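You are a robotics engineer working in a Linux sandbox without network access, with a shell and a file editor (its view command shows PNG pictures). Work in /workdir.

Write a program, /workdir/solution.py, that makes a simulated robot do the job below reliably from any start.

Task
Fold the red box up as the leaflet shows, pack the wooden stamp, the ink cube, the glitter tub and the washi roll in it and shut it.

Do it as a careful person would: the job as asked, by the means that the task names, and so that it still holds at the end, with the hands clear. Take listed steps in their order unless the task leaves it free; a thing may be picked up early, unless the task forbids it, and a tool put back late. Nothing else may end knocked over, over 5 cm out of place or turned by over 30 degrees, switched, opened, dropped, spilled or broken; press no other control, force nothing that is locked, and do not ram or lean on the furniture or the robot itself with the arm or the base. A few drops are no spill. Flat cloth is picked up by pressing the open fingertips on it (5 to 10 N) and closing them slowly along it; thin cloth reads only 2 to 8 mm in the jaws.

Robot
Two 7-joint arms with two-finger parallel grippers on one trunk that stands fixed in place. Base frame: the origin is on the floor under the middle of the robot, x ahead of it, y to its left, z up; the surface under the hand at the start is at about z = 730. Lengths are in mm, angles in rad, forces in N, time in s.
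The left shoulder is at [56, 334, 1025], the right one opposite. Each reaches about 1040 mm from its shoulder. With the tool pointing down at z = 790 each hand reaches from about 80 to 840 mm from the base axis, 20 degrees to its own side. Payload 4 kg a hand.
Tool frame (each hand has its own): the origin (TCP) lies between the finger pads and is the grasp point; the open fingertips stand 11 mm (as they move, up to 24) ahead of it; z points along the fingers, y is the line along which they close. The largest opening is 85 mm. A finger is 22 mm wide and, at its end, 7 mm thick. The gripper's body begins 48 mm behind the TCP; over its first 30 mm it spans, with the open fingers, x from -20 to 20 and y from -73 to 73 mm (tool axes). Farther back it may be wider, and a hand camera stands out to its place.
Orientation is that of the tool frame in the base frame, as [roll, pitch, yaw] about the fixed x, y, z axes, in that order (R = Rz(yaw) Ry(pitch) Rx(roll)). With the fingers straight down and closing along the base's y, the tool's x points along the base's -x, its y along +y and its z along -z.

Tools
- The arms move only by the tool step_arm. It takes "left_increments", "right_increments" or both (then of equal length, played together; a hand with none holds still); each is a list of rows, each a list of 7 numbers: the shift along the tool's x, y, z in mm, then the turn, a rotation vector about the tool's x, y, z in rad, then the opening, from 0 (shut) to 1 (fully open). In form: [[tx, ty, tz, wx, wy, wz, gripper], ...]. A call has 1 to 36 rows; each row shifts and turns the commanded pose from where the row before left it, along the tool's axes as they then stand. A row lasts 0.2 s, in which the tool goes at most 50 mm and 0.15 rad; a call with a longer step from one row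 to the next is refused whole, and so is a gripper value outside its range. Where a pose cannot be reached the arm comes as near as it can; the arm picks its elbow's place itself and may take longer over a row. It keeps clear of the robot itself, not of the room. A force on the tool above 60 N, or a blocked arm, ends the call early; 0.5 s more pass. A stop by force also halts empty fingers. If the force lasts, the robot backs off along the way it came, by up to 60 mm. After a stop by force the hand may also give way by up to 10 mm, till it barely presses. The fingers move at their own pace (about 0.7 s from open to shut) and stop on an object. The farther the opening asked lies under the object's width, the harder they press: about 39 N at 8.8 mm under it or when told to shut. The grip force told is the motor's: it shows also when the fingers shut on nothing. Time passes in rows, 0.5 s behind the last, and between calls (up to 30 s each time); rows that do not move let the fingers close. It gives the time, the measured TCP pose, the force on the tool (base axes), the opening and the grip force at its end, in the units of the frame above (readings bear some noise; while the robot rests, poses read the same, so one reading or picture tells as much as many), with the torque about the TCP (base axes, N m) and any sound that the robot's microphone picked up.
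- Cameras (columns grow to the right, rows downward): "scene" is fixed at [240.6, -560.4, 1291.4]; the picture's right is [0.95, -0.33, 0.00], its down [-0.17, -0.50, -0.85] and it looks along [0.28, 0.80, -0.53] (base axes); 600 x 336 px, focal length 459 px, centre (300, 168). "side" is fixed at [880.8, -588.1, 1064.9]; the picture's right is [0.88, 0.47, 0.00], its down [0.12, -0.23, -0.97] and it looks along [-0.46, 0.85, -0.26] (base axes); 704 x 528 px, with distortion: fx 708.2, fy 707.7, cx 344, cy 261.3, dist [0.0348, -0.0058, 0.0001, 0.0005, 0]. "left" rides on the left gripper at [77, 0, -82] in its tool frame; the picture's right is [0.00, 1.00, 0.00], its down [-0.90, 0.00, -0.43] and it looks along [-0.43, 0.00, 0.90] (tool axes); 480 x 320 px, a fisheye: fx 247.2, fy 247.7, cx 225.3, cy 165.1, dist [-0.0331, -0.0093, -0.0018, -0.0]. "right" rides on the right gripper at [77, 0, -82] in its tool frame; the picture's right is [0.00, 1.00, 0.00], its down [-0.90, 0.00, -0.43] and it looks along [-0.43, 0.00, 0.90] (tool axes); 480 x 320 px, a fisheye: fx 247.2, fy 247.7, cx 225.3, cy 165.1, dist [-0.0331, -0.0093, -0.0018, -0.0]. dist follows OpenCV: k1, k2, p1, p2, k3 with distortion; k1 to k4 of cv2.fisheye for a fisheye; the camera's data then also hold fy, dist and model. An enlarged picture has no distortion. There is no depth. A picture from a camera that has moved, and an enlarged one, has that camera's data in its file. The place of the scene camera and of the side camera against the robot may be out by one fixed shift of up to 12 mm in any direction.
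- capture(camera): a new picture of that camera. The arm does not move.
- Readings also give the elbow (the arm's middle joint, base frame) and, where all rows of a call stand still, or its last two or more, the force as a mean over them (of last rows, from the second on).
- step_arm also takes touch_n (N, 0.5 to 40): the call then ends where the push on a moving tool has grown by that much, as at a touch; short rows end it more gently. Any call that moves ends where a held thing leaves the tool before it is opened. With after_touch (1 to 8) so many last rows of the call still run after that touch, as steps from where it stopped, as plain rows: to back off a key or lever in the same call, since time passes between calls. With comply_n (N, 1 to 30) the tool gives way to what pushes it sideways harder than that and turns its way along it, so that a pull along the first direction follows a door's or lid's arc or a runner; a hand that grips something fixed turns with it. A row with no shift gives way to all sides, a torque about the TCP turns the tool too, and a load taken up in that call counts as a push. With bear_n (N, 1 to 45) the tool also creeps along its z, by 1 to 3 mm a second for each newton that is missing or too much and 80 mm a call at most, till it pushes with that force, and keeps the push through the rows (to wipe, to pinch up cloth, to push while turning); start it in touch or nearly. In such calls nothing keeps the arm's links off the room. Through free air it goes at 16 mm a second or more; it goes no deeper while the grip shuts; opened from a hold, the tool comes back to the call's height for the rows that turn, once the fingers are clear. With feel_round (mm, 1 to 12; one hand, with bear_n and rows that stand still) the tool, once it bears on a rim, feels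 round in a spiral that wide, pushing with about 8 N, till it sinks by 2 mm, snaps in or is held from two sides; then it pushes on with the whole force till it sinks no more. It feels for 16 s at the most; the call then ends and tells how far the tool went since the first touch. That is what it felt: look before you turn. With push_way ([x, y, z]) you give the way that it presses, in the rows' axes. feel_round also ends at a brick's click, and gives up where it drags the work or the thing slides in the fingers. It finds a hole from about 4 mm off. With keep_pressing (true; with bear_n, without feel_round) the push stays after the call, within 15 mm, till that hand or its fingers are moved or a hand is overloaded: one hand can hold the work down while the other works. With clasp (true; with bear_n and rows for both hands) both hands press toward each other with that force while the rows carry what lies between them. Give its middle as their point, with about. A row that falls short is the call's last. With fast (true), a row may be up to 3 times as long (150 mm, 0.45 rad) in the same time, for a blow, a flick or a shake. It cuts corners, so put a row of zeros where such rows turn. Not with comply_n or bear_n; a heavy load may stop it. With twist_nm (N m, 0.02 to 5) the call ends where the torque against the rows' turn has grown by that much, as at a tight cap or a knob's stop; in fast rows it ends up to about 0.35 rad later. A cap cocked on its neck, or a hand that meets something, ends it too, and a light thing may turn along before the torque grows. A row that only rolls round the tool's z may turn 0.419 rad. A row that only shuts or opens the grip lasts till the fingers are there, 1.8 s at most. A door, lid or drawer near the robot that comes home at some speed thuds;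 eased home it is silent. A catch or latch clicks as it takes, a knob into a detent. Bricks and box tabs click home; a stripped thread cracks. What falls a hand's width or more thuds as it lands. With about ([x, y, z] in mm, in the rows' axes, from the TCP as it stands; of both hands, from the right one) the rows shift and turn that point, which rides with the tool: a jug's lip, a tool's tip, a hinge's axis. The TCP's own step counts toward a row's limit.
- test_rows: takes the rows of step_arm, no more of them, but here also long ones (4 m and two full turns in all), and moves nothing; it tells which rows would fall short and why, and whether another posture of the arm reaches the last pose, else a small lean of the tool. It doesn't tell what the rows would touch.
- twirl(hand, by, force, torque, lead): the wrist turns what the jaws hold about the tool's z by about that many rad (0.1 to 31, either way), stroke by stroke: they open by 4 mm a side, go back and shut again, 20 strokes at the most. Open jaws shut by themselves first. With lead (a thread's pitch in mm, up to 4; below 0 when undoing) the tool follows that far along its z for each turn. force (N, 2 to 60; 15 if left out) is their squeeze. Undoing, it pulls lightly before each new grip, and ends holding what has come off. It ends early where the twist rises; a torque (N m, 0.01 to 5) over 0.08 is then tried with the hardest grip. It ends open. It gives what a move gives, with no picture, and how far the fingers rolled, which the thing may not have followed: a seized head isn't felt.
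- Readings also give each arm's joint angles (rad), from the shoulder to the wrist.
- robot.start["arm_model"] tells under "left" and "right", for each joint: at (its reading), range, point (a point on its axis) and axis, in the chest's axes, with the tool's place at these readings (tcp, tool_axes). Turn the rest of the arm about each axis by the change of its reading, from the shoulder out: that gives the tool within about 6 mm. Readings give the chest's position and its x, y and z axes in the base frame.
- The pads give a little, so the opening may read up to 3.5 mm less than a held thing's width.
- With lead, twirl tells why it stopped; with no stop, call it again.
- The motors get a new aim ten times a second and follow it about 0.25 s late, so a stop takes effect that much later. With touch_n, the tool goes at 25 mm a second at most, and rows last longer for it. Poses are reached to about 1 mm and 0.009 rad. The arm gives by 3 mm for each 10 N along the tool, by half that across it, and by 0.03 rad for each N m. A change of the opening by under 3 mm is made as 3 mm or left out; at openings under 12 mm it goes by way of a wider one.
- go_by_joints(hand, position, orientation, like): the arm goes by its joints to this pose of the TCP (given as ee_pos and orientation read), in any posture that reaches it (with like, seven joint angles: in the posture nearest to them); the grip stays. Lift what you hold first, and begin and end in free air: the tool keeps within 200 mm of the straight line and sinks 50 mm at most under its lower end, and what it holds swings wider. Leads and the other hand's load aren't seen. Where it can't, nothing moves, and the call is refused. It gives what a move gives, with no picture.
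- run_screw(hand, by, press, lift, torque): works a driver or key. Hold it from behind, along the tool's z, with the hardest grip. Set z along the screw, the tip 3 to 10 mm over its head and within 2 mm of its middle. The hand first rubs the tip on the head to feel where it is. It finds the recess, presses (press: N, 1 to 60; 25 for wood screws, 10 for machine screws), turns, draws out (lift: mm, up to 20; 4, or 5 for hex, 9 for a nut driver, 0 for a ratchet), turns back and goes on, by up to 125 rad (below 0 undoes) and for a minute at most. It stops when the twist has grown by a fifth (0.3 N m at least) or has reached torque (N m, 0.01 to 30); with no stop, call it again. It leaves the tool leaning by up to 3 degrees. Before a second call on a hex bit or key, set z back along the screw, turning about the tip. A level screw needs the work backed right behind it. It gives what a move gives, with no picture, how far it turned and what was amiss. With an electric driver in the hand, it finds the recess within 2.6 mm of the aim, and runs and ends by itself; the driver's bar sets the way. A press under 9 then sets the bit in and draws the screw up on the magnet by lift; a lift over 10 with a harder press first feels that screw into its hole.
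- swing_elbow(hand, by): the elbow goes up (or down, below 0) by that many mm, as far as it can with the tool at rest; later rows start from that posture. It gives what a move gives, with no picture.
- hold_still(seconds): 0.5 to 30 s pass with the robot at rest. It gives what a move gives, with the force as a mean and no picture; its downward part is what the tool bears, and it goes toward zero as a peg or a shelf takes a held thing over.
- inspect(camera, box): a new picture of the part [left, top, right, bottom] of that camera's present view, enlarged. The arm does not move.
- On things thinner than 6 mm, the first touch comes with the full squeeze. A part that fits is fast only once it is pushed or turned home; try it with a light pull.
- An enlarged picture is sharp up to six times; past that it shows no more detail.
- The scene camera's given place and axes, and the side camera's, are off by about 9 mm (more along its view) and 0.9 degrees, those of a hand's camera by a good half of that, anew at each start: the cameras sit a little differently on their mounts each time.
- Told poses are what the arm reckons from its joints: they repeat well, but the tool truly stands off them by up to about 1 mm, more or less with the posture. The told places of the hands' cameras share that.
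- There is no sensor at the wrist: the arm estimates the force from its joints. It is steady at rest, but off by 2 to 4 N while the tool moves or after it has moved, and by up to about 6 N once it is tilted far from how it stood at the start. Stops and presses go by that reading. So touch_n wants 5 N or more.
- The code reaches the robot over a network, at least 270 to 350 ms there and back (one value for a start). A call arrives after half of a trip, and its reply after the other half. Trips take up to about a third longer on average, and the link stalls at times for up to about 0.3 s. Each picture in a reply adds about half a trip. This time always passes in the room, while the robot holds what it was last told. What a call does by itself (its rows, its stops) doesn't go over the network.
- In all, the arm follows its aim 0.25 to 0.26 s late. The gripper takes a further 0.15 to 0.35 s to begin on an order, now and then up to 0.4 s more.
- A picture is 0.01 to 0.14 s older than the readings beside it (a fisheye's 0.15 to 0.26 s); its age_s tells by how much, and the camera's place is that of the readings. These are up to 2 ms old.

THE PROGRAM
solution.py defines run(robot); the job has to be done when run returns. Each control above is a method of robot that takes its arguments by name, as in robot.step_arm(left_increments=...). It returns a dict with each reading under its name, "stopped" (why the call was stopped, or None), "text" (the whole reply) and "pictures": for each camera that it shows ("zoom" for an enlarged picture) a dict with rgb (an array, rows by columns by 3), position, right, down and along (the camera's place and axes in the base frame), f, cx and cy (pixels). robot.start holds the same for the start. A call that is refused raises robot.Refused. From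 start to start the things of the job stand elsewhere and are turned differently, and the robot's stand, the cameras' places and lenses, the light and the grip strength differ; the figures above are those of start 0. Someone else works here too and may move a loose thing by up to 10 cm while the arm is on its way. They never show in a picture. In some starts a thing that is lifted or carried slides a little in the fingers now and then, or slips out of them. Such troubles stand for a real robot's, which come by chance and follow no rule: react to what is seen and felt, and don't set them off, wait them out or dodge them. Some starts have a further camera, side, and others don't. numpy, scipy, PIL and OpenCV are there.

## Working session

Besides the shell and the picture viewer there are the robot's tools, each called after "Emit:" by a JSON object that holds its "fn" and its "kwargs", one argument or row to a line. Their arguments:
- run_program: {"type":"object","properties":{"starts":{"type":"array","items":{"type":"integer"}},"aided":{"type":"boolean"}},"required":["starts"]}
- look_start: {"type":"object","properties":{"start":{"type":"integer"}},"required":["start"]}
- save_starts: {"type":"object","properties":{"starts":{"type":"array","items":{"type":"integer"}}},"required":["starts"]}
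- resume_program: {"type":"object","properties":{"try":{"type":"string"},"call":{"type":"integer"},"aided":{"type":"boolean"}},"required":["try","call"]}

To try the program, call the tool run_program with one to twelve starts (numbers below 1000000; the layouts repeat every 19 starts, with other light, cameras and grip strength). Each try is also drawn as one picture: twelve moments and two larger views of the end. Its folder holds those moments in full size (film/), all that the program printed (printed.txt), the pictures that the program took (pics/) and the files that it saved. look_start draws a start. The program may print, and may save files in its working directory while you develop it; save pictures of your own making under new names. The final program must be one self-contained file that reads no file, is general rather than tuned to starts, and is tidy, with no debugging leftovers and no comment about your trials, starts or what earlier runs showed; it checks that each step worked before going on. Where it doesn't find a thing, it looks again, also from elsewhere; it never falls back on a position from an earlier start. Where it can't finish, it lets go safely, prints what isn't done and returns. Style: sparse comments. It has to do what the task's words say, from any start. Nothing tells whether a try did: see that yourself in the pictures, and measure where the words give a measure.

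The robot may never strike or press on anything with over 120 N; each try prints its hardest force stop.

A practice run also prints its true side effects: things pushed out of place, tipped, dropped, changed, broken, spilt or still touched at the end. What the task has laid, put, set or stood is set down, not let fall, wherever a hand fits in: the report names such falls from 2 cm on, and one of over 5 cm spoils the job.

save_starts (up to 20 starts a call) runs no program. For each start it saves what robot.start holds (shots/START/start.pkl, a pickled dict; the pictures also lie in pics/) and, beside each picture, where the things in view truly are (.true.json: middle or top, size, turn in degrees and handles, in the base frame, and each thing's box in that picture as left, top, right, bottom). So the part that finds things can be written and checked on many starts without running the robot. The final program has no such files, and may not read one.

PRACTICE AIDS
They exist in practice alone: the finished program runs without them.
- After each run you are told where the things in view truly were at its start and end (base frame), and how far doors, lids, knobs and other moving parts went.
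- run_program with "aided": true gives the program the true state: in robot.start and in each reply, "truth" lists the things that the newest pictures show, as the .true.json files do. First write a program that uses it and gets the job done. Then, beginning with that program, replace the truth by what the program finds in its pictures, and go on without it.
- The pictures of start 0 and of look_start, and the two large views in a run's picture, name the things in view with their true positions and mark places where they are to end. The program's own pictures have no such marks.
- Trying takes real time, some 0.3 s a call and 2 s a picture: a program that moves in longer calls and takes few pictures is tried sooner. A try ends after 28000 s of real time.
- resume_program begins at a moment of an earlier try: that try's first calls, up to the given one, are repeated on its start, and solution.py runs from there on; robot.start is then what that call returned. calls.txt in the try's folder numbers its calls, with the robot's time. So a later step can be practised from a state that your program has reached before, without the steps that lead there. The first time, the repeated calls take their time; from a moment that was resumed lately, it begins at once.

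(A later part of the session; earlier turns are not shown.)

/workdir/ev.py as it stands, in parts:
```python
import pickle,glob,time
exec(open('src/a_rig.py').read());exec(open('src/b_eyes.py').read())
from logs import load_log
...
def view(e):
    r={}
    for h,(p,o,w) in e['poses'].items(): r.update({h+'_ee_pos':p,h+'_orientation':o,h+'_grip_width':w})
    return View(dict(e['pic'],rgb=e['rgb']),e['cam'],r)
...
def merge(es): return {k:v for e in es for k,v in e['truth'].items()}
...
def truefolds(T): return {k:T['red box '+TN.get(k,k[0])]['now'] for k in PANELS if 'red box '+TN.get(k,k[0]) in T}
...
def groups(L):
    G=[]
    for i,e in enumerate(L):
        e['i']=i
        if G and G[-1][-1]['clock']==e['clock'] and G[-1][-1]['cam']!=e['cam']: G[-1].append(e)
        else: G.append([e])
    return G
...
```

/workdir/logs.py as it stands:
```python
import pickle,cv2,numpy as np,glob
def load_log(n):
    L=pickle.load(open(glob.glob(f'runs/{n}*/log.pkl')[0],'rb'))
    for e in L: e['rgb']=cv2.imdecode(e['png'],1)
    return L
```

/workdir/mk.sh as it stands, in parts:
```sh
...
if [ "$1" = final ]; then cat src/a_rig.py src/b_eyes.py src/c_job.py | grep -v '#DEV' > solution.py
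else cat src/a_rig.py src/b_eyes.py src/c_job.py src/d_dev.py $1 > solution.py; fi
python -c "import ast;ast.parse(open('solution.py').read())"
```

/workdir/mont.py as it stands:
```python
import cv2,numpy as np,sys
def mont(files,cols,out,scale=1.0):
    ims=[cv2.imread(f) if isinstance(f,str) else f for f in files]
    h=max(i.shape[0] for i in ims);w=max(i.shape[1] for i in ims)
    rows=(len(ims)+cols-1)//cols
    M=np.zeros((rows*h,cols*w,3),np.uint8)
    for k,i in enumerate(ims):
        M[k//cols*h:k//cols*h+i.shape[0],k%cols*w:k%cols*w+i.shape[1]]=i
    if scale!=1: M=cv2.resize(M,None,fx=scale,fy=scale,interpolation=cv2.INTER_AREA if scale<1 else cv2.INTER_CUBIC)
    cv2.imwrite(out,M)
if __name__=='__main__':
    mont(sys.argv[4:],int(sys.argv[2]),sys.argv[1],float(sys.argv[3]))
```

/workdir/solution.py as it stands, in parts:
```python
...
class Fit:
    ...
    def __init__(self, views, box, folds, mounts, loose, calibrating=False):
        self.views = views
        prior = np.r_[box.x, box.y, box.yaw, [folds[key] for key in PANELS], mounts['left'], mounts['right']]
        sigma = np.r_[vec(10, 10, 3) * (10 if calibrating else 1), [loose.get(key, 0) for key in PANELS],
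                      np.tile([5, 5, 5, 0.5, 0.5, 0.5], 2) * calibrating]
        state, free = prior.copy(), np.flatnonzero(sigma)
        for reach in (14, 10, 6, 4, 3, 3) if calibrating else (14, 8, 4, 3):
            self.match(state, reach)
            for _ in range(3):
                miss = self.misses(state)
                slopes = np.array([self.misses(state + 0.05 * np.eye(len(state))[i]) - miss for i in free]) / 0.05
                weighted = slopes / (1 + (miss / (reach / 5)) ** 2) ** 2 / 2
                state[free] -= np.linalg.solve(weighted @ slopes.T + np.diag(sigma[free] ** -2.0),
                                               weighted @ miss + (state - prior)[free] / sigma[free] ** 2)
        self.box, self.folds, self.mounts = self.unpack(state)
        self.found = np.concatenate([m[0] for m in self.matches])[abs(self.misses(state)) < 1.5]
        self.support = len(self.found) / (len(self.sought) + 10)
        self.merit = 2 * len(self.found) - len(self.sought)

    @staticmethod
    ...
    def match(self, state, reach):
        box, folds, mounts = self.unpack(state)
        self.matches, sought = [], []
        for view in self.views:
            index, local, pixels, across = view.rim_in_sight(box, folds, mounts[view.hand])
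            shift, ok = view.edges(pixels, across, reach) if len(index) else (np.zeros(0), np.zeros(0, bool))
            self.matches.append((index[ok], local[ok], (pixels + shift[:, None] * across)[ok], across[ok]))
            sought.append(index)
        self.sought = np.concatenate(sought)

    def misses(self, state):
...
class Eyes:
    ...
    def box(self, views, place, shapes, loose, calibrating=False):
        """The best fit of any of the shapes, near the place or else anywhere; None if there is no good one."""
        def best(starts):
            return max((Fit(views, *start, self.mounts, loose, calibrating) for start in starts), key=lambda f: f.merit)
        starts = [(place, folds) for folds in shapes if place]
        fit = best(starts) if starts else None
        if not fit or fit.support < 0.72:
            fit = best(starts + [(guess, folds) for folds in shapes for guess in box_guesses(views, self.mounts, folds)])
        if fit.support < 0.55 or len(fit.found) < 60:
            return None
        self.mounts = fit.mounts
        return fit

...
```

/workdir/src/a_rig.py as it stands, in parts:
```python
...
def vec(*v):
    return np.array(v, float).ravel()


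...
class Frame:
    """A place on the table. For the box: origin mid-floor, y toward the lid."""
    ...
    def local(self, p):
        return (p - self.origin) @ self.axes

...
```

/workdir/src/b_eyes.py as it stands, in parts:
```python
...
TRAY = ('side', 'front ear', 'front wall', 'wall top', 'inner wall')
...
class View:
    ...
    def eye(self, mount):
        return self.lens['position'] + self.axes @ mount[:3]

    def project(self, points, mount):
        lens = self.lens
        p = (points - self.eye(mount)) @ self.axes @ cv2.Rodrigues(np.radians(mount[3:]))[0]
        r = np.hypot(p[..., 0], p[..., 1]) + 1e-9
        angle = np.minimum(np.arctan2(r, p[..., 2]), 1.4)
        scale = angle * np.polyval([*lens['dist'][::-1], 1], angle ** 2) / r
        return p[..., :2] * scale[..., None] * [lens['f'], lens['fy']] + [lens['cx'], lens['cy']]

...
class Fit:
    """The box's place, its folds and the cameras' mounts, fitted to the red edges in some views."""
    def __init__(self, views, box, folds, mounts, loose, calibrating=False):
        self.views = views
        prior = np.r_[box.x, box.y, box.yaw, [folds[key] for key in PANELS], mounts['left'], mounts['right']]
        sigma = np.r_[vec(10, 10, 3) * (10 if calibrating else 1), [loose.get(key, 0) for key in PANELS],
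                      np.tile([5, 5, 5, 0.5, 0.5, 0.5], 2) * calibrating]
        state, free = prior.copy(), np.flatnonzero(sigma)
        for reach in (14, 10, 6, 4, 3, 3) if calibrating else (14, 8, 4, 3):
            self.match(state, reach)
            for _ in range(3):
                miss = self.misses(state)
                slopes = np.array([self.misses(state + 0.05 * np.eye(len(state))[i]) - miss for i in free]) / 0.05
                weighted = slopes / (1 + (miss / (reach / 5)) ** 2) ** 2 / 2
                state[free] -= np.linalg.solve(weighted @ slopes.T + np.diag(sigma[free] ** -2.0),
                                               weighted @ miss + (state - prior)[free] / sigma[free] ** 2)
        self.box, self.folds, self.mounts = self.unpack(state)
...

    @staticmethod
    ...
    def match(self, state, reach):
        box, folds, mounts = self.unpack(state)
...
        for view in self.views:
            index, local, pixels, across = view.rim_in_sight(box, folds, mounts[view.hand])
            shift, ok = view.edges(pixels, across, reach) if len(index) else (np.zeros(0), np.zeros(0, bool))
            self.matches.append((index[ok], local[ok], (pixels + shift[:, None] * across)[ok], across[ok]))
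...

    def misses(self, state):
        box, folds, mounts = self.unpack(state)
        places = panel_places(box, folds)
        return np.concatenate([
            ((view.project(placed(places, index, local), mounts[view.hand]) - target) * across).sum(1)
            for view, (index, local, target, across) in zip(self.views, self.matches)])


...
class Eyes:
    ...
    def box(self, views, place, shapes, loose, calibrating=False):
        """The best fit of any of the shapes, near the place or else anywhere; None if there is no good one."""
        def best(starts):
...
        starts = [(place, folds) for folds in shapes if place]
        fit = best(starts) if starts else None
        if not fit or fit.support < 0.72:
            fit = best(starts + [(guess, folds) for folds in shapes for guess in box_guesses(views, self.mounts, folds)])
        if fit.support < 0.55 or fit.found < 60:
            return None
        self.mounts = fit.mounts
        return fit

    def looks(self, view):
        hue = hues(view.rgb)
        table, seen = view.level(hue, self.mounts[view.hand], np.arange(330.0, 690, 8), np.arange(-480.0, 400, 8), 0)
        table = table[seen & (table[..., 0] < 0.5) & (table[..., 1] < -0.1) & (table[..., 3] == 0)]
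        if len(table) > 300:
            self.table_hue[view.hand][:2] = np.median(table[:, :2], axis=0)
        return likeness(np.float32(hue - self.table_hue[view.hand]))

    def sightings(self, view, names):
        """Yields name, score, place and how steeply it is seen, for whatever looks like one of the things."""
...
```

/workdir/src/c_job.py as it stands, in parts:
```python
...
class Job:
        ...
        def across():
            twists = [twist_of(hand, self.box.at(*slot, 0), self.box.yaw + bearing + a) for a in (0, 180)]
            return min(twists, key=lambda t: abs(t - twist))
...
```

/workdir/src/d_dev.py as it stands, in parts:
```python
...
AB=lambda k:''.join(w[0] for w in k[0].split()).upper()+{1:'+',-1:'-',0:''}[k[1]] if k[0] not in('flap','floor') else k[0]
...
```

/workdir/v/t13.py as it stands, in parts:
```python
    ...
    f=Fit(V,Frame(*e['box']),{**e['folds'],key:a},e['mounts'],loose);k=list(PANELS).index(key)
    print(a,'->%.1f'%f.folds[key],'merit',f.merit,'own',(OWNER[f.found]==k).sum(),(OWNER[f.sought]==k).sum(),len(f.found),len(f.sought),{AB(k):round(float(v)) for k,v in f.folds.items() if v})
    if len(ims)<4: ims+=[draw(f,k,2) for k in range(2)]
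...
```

Emit:
{"fn": "resume_program", "kwargs": {
  "try": "050_start27",
  "call": 194,
  "aided": true
}}

```text
start 27: the program ran to its end; ended at 499 s after 38 calls; force stops 0; side effects: kitbox is still touched; kitbox front is still touched; kitbox inner is still touched; picture: runs/051_start27/film.png
truly, at the start (base frame, mm): red box middle [452.0, 47.0, 731.0], turned -146.0 degrees; wooden stamp middle [612.0, 58.0, 743.0], turned 60.0 degrees; red box inside top [453.0, 46.0, 733.0], turned -146.0 degrees; ink cube middle [654.0, 192.0, 739.0], turned 163.0 degrees; glitter tub middle [700.0, 11.0, 741.0], turned -144.0 degrees; washi roll middle [578.0, 351.0, 740.0], turned -107.0 degrees; red box lid middle [556.0, -107.0, 731.0], turned to -0.0 degrees (shut 90.0, open 0.0); red box back wall middle [506.0, -32.0, 731.0], turned to 0.0 degrees (shut 90.0, open 0.0); red box right lid wing middle [479.0, -163.0, 731.0], turned to 0.0 degrees (shut 90.0, open 0.0); red box lid flap middle [604.0, -178.0, 731.0], turned to -0.0 degrees (shut 90.0, open 0.0); red box left lid wing middle [637.0, -56.0, 731.0], turned to 0.0 degrees (shut 90.0, open 0.0); red box right back ear middle [418.0, -90.0, 731.0], turned to 0.0 degrees (shut 90.0, open 0.0); red box left back ear middle [593.0, 27.0, 731.0], turned to -0.0 degrees (shut 90.0, open 0.0); red box right side middle [365.0, -12.0, 731.0], turned to 0.0 degrees (shut 90.0, open 0.0); red box left side middle [540.0, 106.0, 731.0], turned to -0.0 degrees (shut 90.0, open 0.0); red box front wall middle [399.0, 127.0, 732.0], turned to -0.0 degrees (shut 90.0, open 0.0)
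truly, at the end (base frame, mm): red box middle [488.0, -46.0, 731.0], turned 178.0 degrees; wooden stamp middle [659.0, 93.0, 740.0], turned 65.0 degrees; red box inside top [488.0, -48.0, 733.0], turned 178.0 degrees; ink cube middle [654.0, 192.0, 739.0], turned 163.0 degrees; glitter tub middle [700.0, 11.0, 741.0], turned -144.0 degrees; washi roll middle [578.0, 351.0, 740.0], turned -107.0 degrees; red box left front ear middle [544.0, 21.0, 757.0], turned to 89.9 degrees (shut 90.0, open 0.0); red box wall top middle [490.0, 23.0, 782.0], turned to 47.5 degrees (shut 90.0, open 0.0); red box inner wall middle [490.0, 17.0, 761.0], turned to 123.8 degrees (shut 90.0, open 0.0); red box front wall middle [490.0, 25.0, 756.0], turned to 90.5 degrees (shut 90.0, open 0.0); red box back wall middle [485.0, -142.0, 731.0], turned to 0.0 degrees (shut 90.0, open 0.0); red box left back ear middle [542.0, -116.0, 757.0], turned to 89.3 degrees (shut 90.0, open 0.0); red box right back ear middle [430.0, -112.0, 757.0], turned to 90.1 degrees (shut 90.0, open 0.0); red box left side middle [571.0, -48.0, 756.0], turned to 87.2 degrees (shut 90.0, open 0.0); red box right side middle [405.0, -43.0, 756.0], turned to 87.2 degrees (shut 90.0, open 0.0); red box right front ear middle [437.0, 24.0, 757.0], turned to 89.9 degrees (shut 90.0, open 0.0)
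truly, parts that move: red box lid turns from 90 (shut) to 0 (open) degrees: -0 at the start, -0 to -0 on the way, -0 at the end; red box back wall turns from 90 (shut) to 0 (open) degrees: 0 at the start, 0 to 0 on the way, 0 at the end; red box right lid wing turns from 90 (shut) to 0 (open) degrees: 0 at the start, 0 to 0 on the way, 0 at the end; red box lid flap turns from 90 (shut) to 0 (open) degrees: -0 at the start, -0 to -0 on the way, 0 at the end; red box left lid wing turns from 90 (shut) to 0 (open) degrees: 0 at the start, 0 to 0 on the way, 0 at the end; red box right back ear turns from 90 (shut) to 0 (open) degrees: 0 at the start, -10.8 to 151.7 on the way, 90.1 at the end; red box left back ear turns from 90 (shut) to 0 (open) degrees: -0 at the start, -11.9 to 150.6 on the way, 89.3 at the end; red box right side turns from 90 (shut) to 0 (open) degrees: 0 at the start, 0 to 139.7 on the way, 87.2 at the end

 start BE+=90 BE-=89 IW=72 S-=78 S+=80 FE-=87 FE+=86 ([487.0, -46.0, 731.0], 179.0) tip [ -45.4 -167.9   17.4] w32.0 F [-1. -0.  0.] 0 
 in IW=124 WT=9 FE-=87 BE+=90 BE-=89 FW=6 S+=80 S-=78 FE+=86 ([487.0, -45.0, 731.0], 179.0) tip [ -45.  -114.5   18.4] w32.0 F [ 1. -3.  2.] 0 
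 51 WT=6 IW=103 FE-=87 BE+=90 BE-=89 FW=50 S-=78 S+=80 FE+=86 ([488.0, -46.0, 731.0], 178.0) tip [-46.  -88.7  46. ] w32.0 F [-0. -5.  0.] 0 
 67 FE-=90 WT=5 IW=98 BE+=90 BE-=89 FW=66 S-=78 S+=80 FE+=86 ([488.0, -46.0, 731.0], 178.0) tip [-45.7 -75.9  50.5] w32.0 F [-2. -3. -1.] 0 
 82 FE-=93 WT=5 IW=94 BE+=90 BE-=89 FW=81 S-=79 S+=80 FE+=88 ([488.0, -46.0, 731.0], 178.0) tip [-45.1 -63.8  51.7] w31.6 F [ 2. -4.  3.] 0 
 90 FE-=89 WT=4 IW=91 BE-=89 BE+=90 FW=89 S-=80 S+=80 FE+=89 ([488.0, -46.0, 731.0], 178.0) tip [-45.1 -57.9  51.1] w31.6 F [ 0. -4.  2.] 0 
 40 FE-=91 WT=6 IW=98 BE-=89 FW=91 BE+=90 S-=80 S+=80 FE+=91 ([488.0, -46.0, 731.0], 178.0) tip [-45.3 -56.2  47.4] w31.2 F [ 2. -3.  6.] 0 
 36 FE-=91 WT=8 IW=102 FW=91 BE-=89 BE+=90 S-=81 S+=81 FE+=91 ([488.0, -46.0, 731.0], 178.0) tip [-45.6 -55.8  45. ] w32.4 F [ 2. -2. 11.] 0 
 32 FE-=91 WT=10 IW=107 FW=91 BE-=89 BE+=90 S-=82 S+=82 FE+=91 ([488.0, -46.0, 731.0], 178.0) tip [-45.6 -55.4  42.1] w34.1 F [ 4. -3. 15.] 0 
 28 FE-=91 WT=13 IW=112 FW=91 BE-=89 BE+=90 S-=83 S+=83 FE+=91 ([488.0, -46.0, 731.0], 178.0) tip [-45.9 -55.5  38.4] w34.8 F [ 5. -3. 17.] 0 
 20 FE-=90 WT=20 IW=119 FW=90 BE-=89 BE+=90 S-=85 S+=85 FE+=90 ([488.0, -46.0, 731.0], 178.0) tip [-46.  -60.1  34.6] w25.2 F [ 7. -1. 24.] 0 
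 pinch FE-=90 WT=33 IW=125 FW=90 BE-=89 BE+=90 S-=87 S+=87 FE+=90 ([488.0, -46.0, 731.0], 178.0) tip [-46.1 -62.3  29.6] w20.4 F [ 3.  2. 16.] 0
```

```bash
cd /workdir && python - <<'E'
import re
p='src/b_eyes.py';s=open(p).read()
def rep(a,b):
    global s
    assert s.count(a)==1,a
    s=s.replace(a,b)
rep("""        self.found = np.concatenate([m[0] for m in self.matches])[abs(self.misses(state)) < 1.5]
        self.support = len(self.found) / (len(self.sought) + 10)
        self.merit = 2 * len(self.found) - len(self.sought)
""","""        miss = abs(self.misses(state))
        self.found = np.sum(miss < 1.5)
        self.support = self.found / (self.sought + 10)
        self.merit = np.clip(2 - miss / 1.5, 0, 1).sum() - 0.25 * self.sought
""")
rep("self.matches, sought = [], []","self.matches, self.sought = [], 0")
rep("""            sought.append(index)
        self.sought = np.concatenate(sought)
""","""            self.sought += len(index)
""")
rep("self.matches.append((index[ok], local[ok], (pixels + shift[:, None] * across)[ok], across[ok]))","self.matches.append((index[ok], local[ok], (pixels + shift[:, None] * across)[ok], across[ok]))")
rep("""            return max((Fit(views, *start, self.mounts, loose, calibrating) for start in starts), key=lambda f: f.merit)
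""","""            fits = [Fit(views, *start, self.mounts, loose, calibrating) for start in starts]
            return max(fits, key=lambda f: f.merit + 3 * (f is fits[0]))
""")
rep("len(fit.found) < 60","fit.found < 60")
open(p,'w').write(s)
p='src/d_dev.py';s=open(p).read()
rep("len(f.found)","f.found")
open(p,'w').write(s)
E
cat > v/t14.py <<'E'
# replay the gauges in logs: merit of each hypothesis
import sys
exec(open('ev.py').read())
for n in sys.argv[1:]:
    L=load_log(n);print(n)
    for g in groups(L):
        e=g[0]
        if len(g)<2 or e['step'] not in('fold_sides','fold_ears','fold_lid'): continue
        tf=truefolds(merge(g))
        for key,t in tf.items():
            if key[0] in('side','front ear','back ear','wing','flap') and abs(t-e['folds'][key])>15:
                a0={'side':83,'wing':91,'flap':71}.get(key[0],87);V=[view(x) for x in g]
                loose={k:4 for k,a in e['folds'].items() if a>3 and not(e['step']=='fold_lid' and k[0] in TRAY)};loose[key]=10
                F=[Fit(V,Frame(*e['box']),{**e['folds'],key:a},e['mounts'],loose) for a in (a0,a0-20,45,25,6)]
                b=max(F,key=lambda f:f.merit+3*(f is F[0]))
                print('  ',e['i'],AB(key),'true %.0f best %.0f'%(t,b.folds[key]),' '.join('%.0f:%+.0f'%(f.folds[key],f.merit-F[0].merit) for f in F),'BAD' if abs(b.folds[key]-t)>6 else '')
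E
export PYTHONPATH=.:$PYTHONPATH; time python v/t14.py 050_start26 050_start29 050_start27 050_start20 050_start23 050_start31 050_start32 050_start35
```

```text
050_start26
   22 S+ true 84 best 83 83:+0 63:-16 42:-48 25:-53 6:-52 
   26 S- true 83 best 84 84:+0 75:-25 44:-61 25:-64 6:-60 
   32 BE+ true 90 best 92 92:+0 67:-23 45:-25 25:-24 1:-20 
   34 BE- true 88 best 91 91:+0 67:-9 44:-15 27:-18 6:-20 
   36 BE- true 92 best 94 94:+0 67:-10 48:-16 29:-20 6:-22 
   38 BE- true 94 best 97 97:+0 67:-10 50:-15 29:-19 6:-22 
050_start29
   30 S+ true 83 best 82 82:+0 72:-19 43:-2 25:-3 6:-3 
   34 S- true 84 best 84 84:+0 84:-2 44:-56 25:-56 6:-56 
   40 BE+ true 91 best 90 90:+0 67:-20 45:-22 25:-21 1:-15 
   42 BE- true 90 best 91 91:+0 67:-14 45:-23 31:-24 6:-27 
   48 FE+ true 88 best 88 88:+0 80:-13 45:-32 24:-36 6:-38 
   50 FE- true 87 best 88 88:+0 79:-2 45:-10 15:-6 4:-12 
   70 W+ true 91 best 91 91:+0 71:-2 45:-2 25:-2 6:-2 
   74 W- true 93 best 97 97:+0 71:-9 45:-14 25:-19 6:-19 
   78 flap true 74 best 73 73:+0 54:-14 51:-7 32:-31 8:-46 
050_start27
   41 S+ true 83 best 84 84:+0 68:-23 43:-49 25:-53 6:-50 
   45 S- true 83 best 84 84:+0 83:-5 44:-46 25:-47 6:-45 
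   51 BE+ true 90 best 91 91:+0 86:-9 45:-20 25:-19 1:-14 
   53 BE- true 89 best 90 90:+0 67:-18 46:-24 33:-24 8:-27 
   59 FE+ true 86 best 86 86:+0 74:-13 46:-29 26:-34 6:-37 
   61 FE- true 87 best 87 87:+0 83:-5 45:-16 13:-10 9:-10 
050_start20
   88 S+ true 82 best 82 82:+0 82:-1 43:-27 25:-30 6:-30 
   92 S- true 83 best 83 83:+0 83:-1 47:-56 25:-59 6:-56 
   98 BE+ true 90 best 91 91:+0 67:-15 45:-16 25:-15 1:-12 
   100 BE- true 88 best 89 89:+0 67:-15 45:-22 24:-29 9:-27 
   106 FE+ true 88 best 89 89:+0 75:-7 45:-25 26:-28 6:-32 
   108 FE- true 87 best 87 87:+0 84:+3 45:-10 14:-7 13:-7 
   124 W+ true 91 best 94 94:+0 71:-19 45:-20 25:-20 6:-20 
   128 W- true 92 best 91 91:+0 72:-5 45:-15 25:-18 6:-17 
   132 flap true 74 best 74 74:+0 53:-14 47:-21 28:-45 8:-47 
050_start23
   29 S+ true 82 best 82 82:+0 69:-17 41:-50 25:-54 6:-53 
   33 S- true 83 best 83 83:+0 69:-23 43:-57 25:-58 6:-57 
   39 BE+ true 89 best 91 91:+0 67:-15 45:-19 25:-17 1:-12 
   41 BE- true 88 best 90 90:+0 67:-8 45:-16 30:-20 9:-18 
   47 FE+ true 88 best 89 89:+0 72:-7 46:-20 24:-25 6:-28 
   49 FE- true 90 best 88 88:+0 88:+0 45:-18 10:-14 6:-11 
   65 W+ true 91 best 92 92:+0 71:-24 45:-24 25:-24 6:-24 
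   69 W- true 92 best 93 93:+0 71:-18 45:-24 25:-27 6:-26 
   73 flap true 75 best 74 74:+0 53:-14 48:-20 28:-31 7:-55 
050_start31
   32 S+ true 83 best 82 82:+0 64:-3 43:-3 25:-6 6:-3 
   36 S- true 83 best 84 84:+0 84:-3 46:-54 25:-56 6:-52 
   42 BE+ true 90 best 90 90:+0 90:+0 45:-22 25:-22 1:-16 
   44 BE- true 89 best 91 91:+0 67:-15 47:-21 28:-26 11:-26 
   50 FE+ true 88 best 89 89:+0 81:-10 41:-30 25:-34 6:-34 
   52 FE- true 87 best 88 88:+0 83:+1 45:-11 13:-6 7:-9 
   72 W+ true 90 best 91 91:+0 71:-8 45:-8 25:-8 6:-8 
   76 W- true 92 best 92 92:+0 71:-9 45:-13 25:-17 6:-17 
   80 flap true 74 best 72 72:+0 55:-17 51:-14 25:-45 9:-47 
050_start32
   25 S+ true 83 best 82 82:+0 70:-18 45:-53 25:-58 6:-54 
   29 S- true 83 best 84 84:+0 72:-20 45:-54 25:-55 6:-55 
   35 BE+ true 89 best 90 90:+0 67:-21 45:-23 25:-21 1:-17 
   37 BE- true 88 best 89 89:+0 67:-16 43:-20 26:-25 6:-27 
   43 FE+ true 87 best 88 88:+0 78:-10 45:-28 24:-29 6:-33 
   45 FE- true 88 best 87 87:+0 87:-0 45:-17 25:-16 7:-12 
   61 W+ true 91 best 92 92:+0 71:-23 45:-23 25:-23 6:-23 
   65 W- true 91 best 91 91:+0 71:-37 45:-46 25:-49 6:-49 
   69 flap true 74 best 73 73:+0 55:-17 49:-21 51:-11 10:-51 
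050_start35
   28 S+ true 83 best 83 83:+0 72:-16 45:-47 25:-52 6:-53 
   32 S- true 83 best 83 83:+0 83:+1 45:-44 25:-44 6:-43 
   38 BE+ true 90 best 90 90:+0 90:+0 45:-21 25:-20 1:-17 
   40 BE- true 89 best 91 91:+0 67:-15 44:-22 30:-24 6:-26 
   46 FE+ true 88 best 88 88:+0 71:-9 46:-23 24:-28 6:-31 
   48 FE- true 87 best 88 88:+0 83:-2 45:-10 15:-7 11:-5 
   64 W+ true 91 best 91 91:+0 71:-24 45:-24 25:-24 6:-24 
   68 W- true 93 best 92 92:+0 79:-33 45:-43 25:-43 6:-43 
   72 flap true 73 best 73 73:+0 54:-12 49:-19 30:-35 10:-47 
real	0m43.885s
user	0m43.737s
sys	0m0.239s
```

```bash
cd /workdir && cat dry.py; cat v/t6.py v/t7.py v/t8.py
```

```text
import sys,json,glob,types
from mock import *
G={};exec(open('solution.py').read(),G);Job,Eyes,Rig,Frame=(G[n] for n in('Job','Eyes','Rig','Frame'))
rng=np.random.default_rng(int(sys.argv[2]) if len(sys.argv)>2 else 0)
SHOW=sys.argv[3].split(',') if len(sys.argv)>3 else []
class M(Mock):
    def __init__(s,k):
        super().__init__(k);s.T={}
        for f in glob.glob(f'shots/{k}/pics/*.true.json'):
            d=json.load(open(f))
            for t in d if isinstance(d,list) else d['things']: s.T[t['name']]=t
        s.T.setdefault('washi roll',dict(name='washi roll',centre=[600,300,740],yaw=0))
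Eyes.snap=lambda s,h:None
def box(s,views,place,shapes,loose,calibrating=False):
    j=G['JOB'][0];b=place or G['truebox'](r.T)
    if getattr(j,'dragged',None) is not None and b is not j.dragged:
        o=j.dragged;j.dragged=None;t=abs(b.yaw-o.yaw);d=np.linalg.norm(b.origin-o.origin)
        b=Frame(*(b.origin[:2]+rng.normal(size=2)*(3+.03*d+.15*t)+[3,0]),b.yaw+rng.normal()*(.6+.12*t))
    return types.SimpleNamespace(box=b,folds=dict(shapes[0]),support=1)
Eyes.box=box
Eyes.things=lambda s,v,e,names,d:{n:e.get(n) or Frame(*r.T[n]['centre'][:2],r.T[n]['yaw']) for n in names}
Job.peek=Job.dump=lambda s:None
Rig.give=lambda s,h:s.pg;Rig.holds=lambda s,h:True
def pry(f):
    def g(s,hand,edge,out,*a):
        s.rig.pg=s.box.way(*out,0)*7;x=f(s,hand,edge,out,*a);return x
    return g
Job.pry=pry(Job.pry);Rig.pg=np.zeros(3);Rig.clicks=property(lambda s:2,lambda s,v:None)
def note(s,*a):
    if a[0]=='==':
        t=r.st
        if s.step in SHOW or t['hand'][0]<8 or t['arm']<10 or t['err']>3 or t['ymax']>470: print(f"\n  {s.step}: hand {t['hand']} arms {t['arm']:.0f} y {t['ymin']:.0f}..{t['ymax']:.0f} xmax {t['xmax']:.0f} lim {t['lim']:.2f} q6 {t['q6']:.2f} q4 {t['q4']:.2f} err {t['err']:.1f} t {r.t:.0f}",end='')
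        r.reset();s.step=a[1]
    elif a[0]=='park': print(' P',a[1][:3],a[2][0],end=',')
    elif a[0]=='drag': s.dragged=s.box;print(' d'+a[1],end=',')
Job.note=note;Job.dump=lambda s:note(s,'==','end')
for k in eval(sys.argv[1]):
    print(k,end=' ');r=M(k);G['run'](r);print()
import sys
exec(open('ev.py').read())
M=pickle.load(open('v/mounts.pkl','rb'));R=[];gain=float(sys.argv[1])
def do(tag,v,E,T):
    S=list(E.sightings(v,KINDS));m=E.mounts[v.hand];e=v.eye(m)
    for k in KINDS:
        t=T.get(k)
        if t and t['centre'][2]>748: continue
        C=[]
        for n,sc,pl,st in S:
            if n!=k: continue
            err=np.hypot(pl.x-t['centre'][0],pl.y-t['centre'][1]) if t else 999
            C.append((tag,k,sc,err,wrap(pl.yaw-t['yaw'],180 if k[1]=='o' else 90) if t and k not in ROUND else 0,np.linalg.norm(pl.origin-e),pl.x,pl.y))
        true=[c for c in C if c[3]<20];best=max([c[2] for c in true],default=0);R.extend(c for c in C if c[3]>=50 or c[3]>=20 and c[2]>best)
        if t:
            c=vec(t['centre']);P=c+np.array([[0,0,0],[25,0,0],[-25,0,0],[0,25,0],[0,-25,0]])
            full=v.shows(v.project(P,m)).all() and not v.hidden(P,m).any() and np.hypot(*(c-e)[:2])<1.2*(e[2]-730)
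            if full or best>.4: R.append(max(true,key=lambda c:c[2]) if true else (tag,k,0,0,0,np.linalg.norm(c-e),*c[:2]))
if gain==1:
  for k in range(19):
    V,T=startviews(k);E=Eyes(None)
    for v in V: do(f's{k}{v.hand[0]}',v,E,T)
for n in NAMES if gain==1 else ['044_start0','046_start18','046_start14','046_start9']:
    L=load_log(n);E=Eyes(None);E.mounts=M[n]
    for i,e in enumerate(L):
        if gain>1 and e['cam']=='left': continue
        e['rgb']=(e['rgb']*gain).clip(0,255)
        if e['step'] in('find_all','lay_blank','pack') or e['step']=='calibrate' and i%3==0: do(f'{n}:{i}',view(e),E,e['truth'])
pickle.dump(R,open(f'v/R{gain}.pkl','wb'))
import pickle,numpy as np
R=pickle.load(open('v/R%s.pkl'%__import__('sys').argv[1],'rb'));np.set_printoptions(precision=2,suppress=True,linewidth=200)
for k in ['wooden stamp','ink cube','glitter tub','washi roll']:
    T=[r for r in R if r[1]==k and r[3]<20];F=[r for r in R if r[1]==k and r[3]>=20]
    print(k,len(T),'true pct',np.percentile([r[2] for r in T],[2,5,10,25,50,90]))
    for lo,hi in((0,260),(260,380),(380,999)):
        A=np.array([r[2:6] for r in T if r[0][0]!='s' and lo<r[5]<hi and r[2]>.45])
        if len(A): print('  d',lo,len(A),'err',np.percentile(A[:,1],[50,90,100]),'yaw',np.percentile(abs(A[:,2]),[50,90,100]))
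    print('  low',[(r[0],round(float(r[2]),2),int(r[5])) for r in sorted(T,key=lambda r:r[2])[:8]])
    print('  false',[(r[0],round(float(r[2]),2),int(r[3]),int(r[6]),int(r[7])) for r in sorted(F,key=lambda r:-r[2])[:6]])
import sys
exec(open('ev.py').read())
M=pickle.load(open('v/mounts.pkl','rb'));ims=[];C={}
for a in sys.argv[1:]:
    E=Eyes(None)
    if a[0]=='s':
        V,T=startviews(int(a[1:-1]));v=V[a[-1]=='r']
    else:
        n,i,*g=a.split(':');g=float(g[0]) if g else 1;L=C.setdefault(n,None) or load_log(n);C[n]=L;e=L[int(i)];E.mounts=M.get(n) or L[-1]['mounts']
        G=lambda e:view(dict(e,rgb=(e['rgb']*g).clip(0,255)))
        v=G(e)
        for e2 in L[max(0,int(i)-12):int(i)]:
            if e2['cam']==v.hand: E.looks(G(e2))
    lk=E.looks(v);m=E.mounts[v.hand]
    im=np.uint8((np.dstack([l[...,0] for l in lk.values()])@np.array([[0,120,255],[255,120,120],[0,255,255],[0,200,0]])+lk[INK][...,1:2]*40).clip(0,255));src=np.uint8(v.rgb)[:,:,::-1].copy()
    for n_,sc,pl,d in E.sightings(v,KINDS):
        if sc>.25:
            p=v.project(pl.origin+UP*20,m).astype(int);cv2.circle(src,tuple(p),2,(255,0,0),-1);cv2.putText(src,'%s%.2f'%(n_[:2],sc),tuple(p+[8,12]),0,.35,(255,0,255))
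    cv2.putText(src,a,(2,12),0,.45,(0,255,0));ims+=[src,im];print(a,E.table_hue[v.hand]*100)
mont(ims,4,'v/m.png',.85)
```

```bash
cd /workdir && export PYTHONPATH=.:$PYTHONPATH; cat > v/t15.py <<'E'
import sys
exec(open('ev.py').read())
ims=[];name=sys.argv[1]
for a in sys.argv[2:]:
    n,i=a.split(':');L=load_log(n);e=L[int(i)];v=view(e);E=Eyes(None);E.mounts=e['mounts']
    for e2 in L[max(0,int(i)-12):int(i)]:
        if e2['cam']==v.hand: E.looks(view(e2))
    lk=E.looks(v)[name];m=E.mounts[v.hand]
    t=e['truth'].get(name)
    if not t: print(a,'none');continue
    p=v.project(vec(t['centre']),m);r=int(45*247/np.linalg.norm(vec(t['centre'])-v.eye(m)))
    crop=lambda im:cv2.resize(cv2.getRectSubPix(im,(2*r,2*r),tuple(p)),(240,240),interpolation=cv2.INTER_CUBIC)
    S=[(round(float(sc),2),int(np.hypot(pl.x-t['centre'][0],pl.y-t['centre'][1]))) for n_,sc,pl,d in E.sightings(v,[name])]
    print(a,t['centre'],t['size'],np.round(v.eye(m)-t['centre']),S)
    ims+=[crop(np.uint8(v.rgb)[:,:,::-1].copy()),crop(np.uint8(lk[...,::-1]*255).copy())]
mont(ims,6,'v/m.png',1)
E
python v/t15.py 'glitter tub' 050_start27:10 050_start27:13 050_start27:14 050_start27:18 050_start27:2 050_start27:4 050_start29:97 050_start29:98 050_start29:103 050_start29:104 050_start29:105 050_start20:2 050_start23:2 050_start31:2 050_start32:2 050_start35:2
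```

```text
050_start27:10 [700.0, 11.0, 741.0] [40.0, 40.0, 22.0] [ -52. -254.  208.] [(0.41, 1), (0.12, 7)]
050_start27:13 [700.0, 11.0, 741.0] [40.0, 40.0, 22.0] [-392.  286.  352.] [(0.77, 32)]
050_start27:14 [700.0, 11.0, 741.0] [40.0, 40.0, 22.0] [-219. -411.  208.] []
050_start27:18 [700.0, 11.0, 741.0] [40.0, 40.0, 22.0] [-236. -406.  208.] []
050_start27:2 [700.0, 11.0, 741.0] [40.0, 40.0, 22.0] [-243.  213.  342.] [(0.49, 9), (0.39, 12)]
050_start27:4 [700.0, 11.0, 741.0] [40.0, 40.0, 22.0] [-94. 253. 342.] [(0.77, 5), (0.48, 21)]
050_start29:97 [647.0, 335.0, 741.0] [40.0, 40.0, 22.0] [-135. -229.  190.] [(0.57, 7)]
050_start29:98 [647.0, 335.0, 741.0] [40.0, 40.0, 22.0] [-137. -230.  140.] []
050_start29:103 [647.0, 335.0, 741.0] [40.0, 40.0, 22.0] [-342. -639.  357.] []
050_start29:104 [647.0, 335.0, 741.0] [40.0, 40.0, 22.0] [-64. -57. 188.] [(0.99, 2)]
050_start29:105 [647.0, 335.0, 741.0] [40.0, 40.0, 22.0] [-60. -53. 138.] [(0.93, 2)]
050_start20:2 [648.0, 305.0, 741.0] [40.0, 40.0, 22.0] [-191.  -82.  342.] [(0.94, 8)]
050_start23:2 [549.0, 436.0, 741.0] [40.0, 40.0, 22.0] [ -91. -213.  342.] [(1.01, 5)]
050_start31:2 [626.0, 253.0, 741.0] [40.0, 40.0, 22.0] [-169.  -30.  342.] [(0.96, 4)]
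050_start32:2 [490.0, 349.0, 741.0] [40.0, 40.0, 22.0] [ -32. -125.  342.] [(1.06, 12)]
050_start35:2 [454.0, 322.0, 741.0] [40.0, 40.0, 22.0] [  4. -99. 342.] [(1.13, 6)]
```

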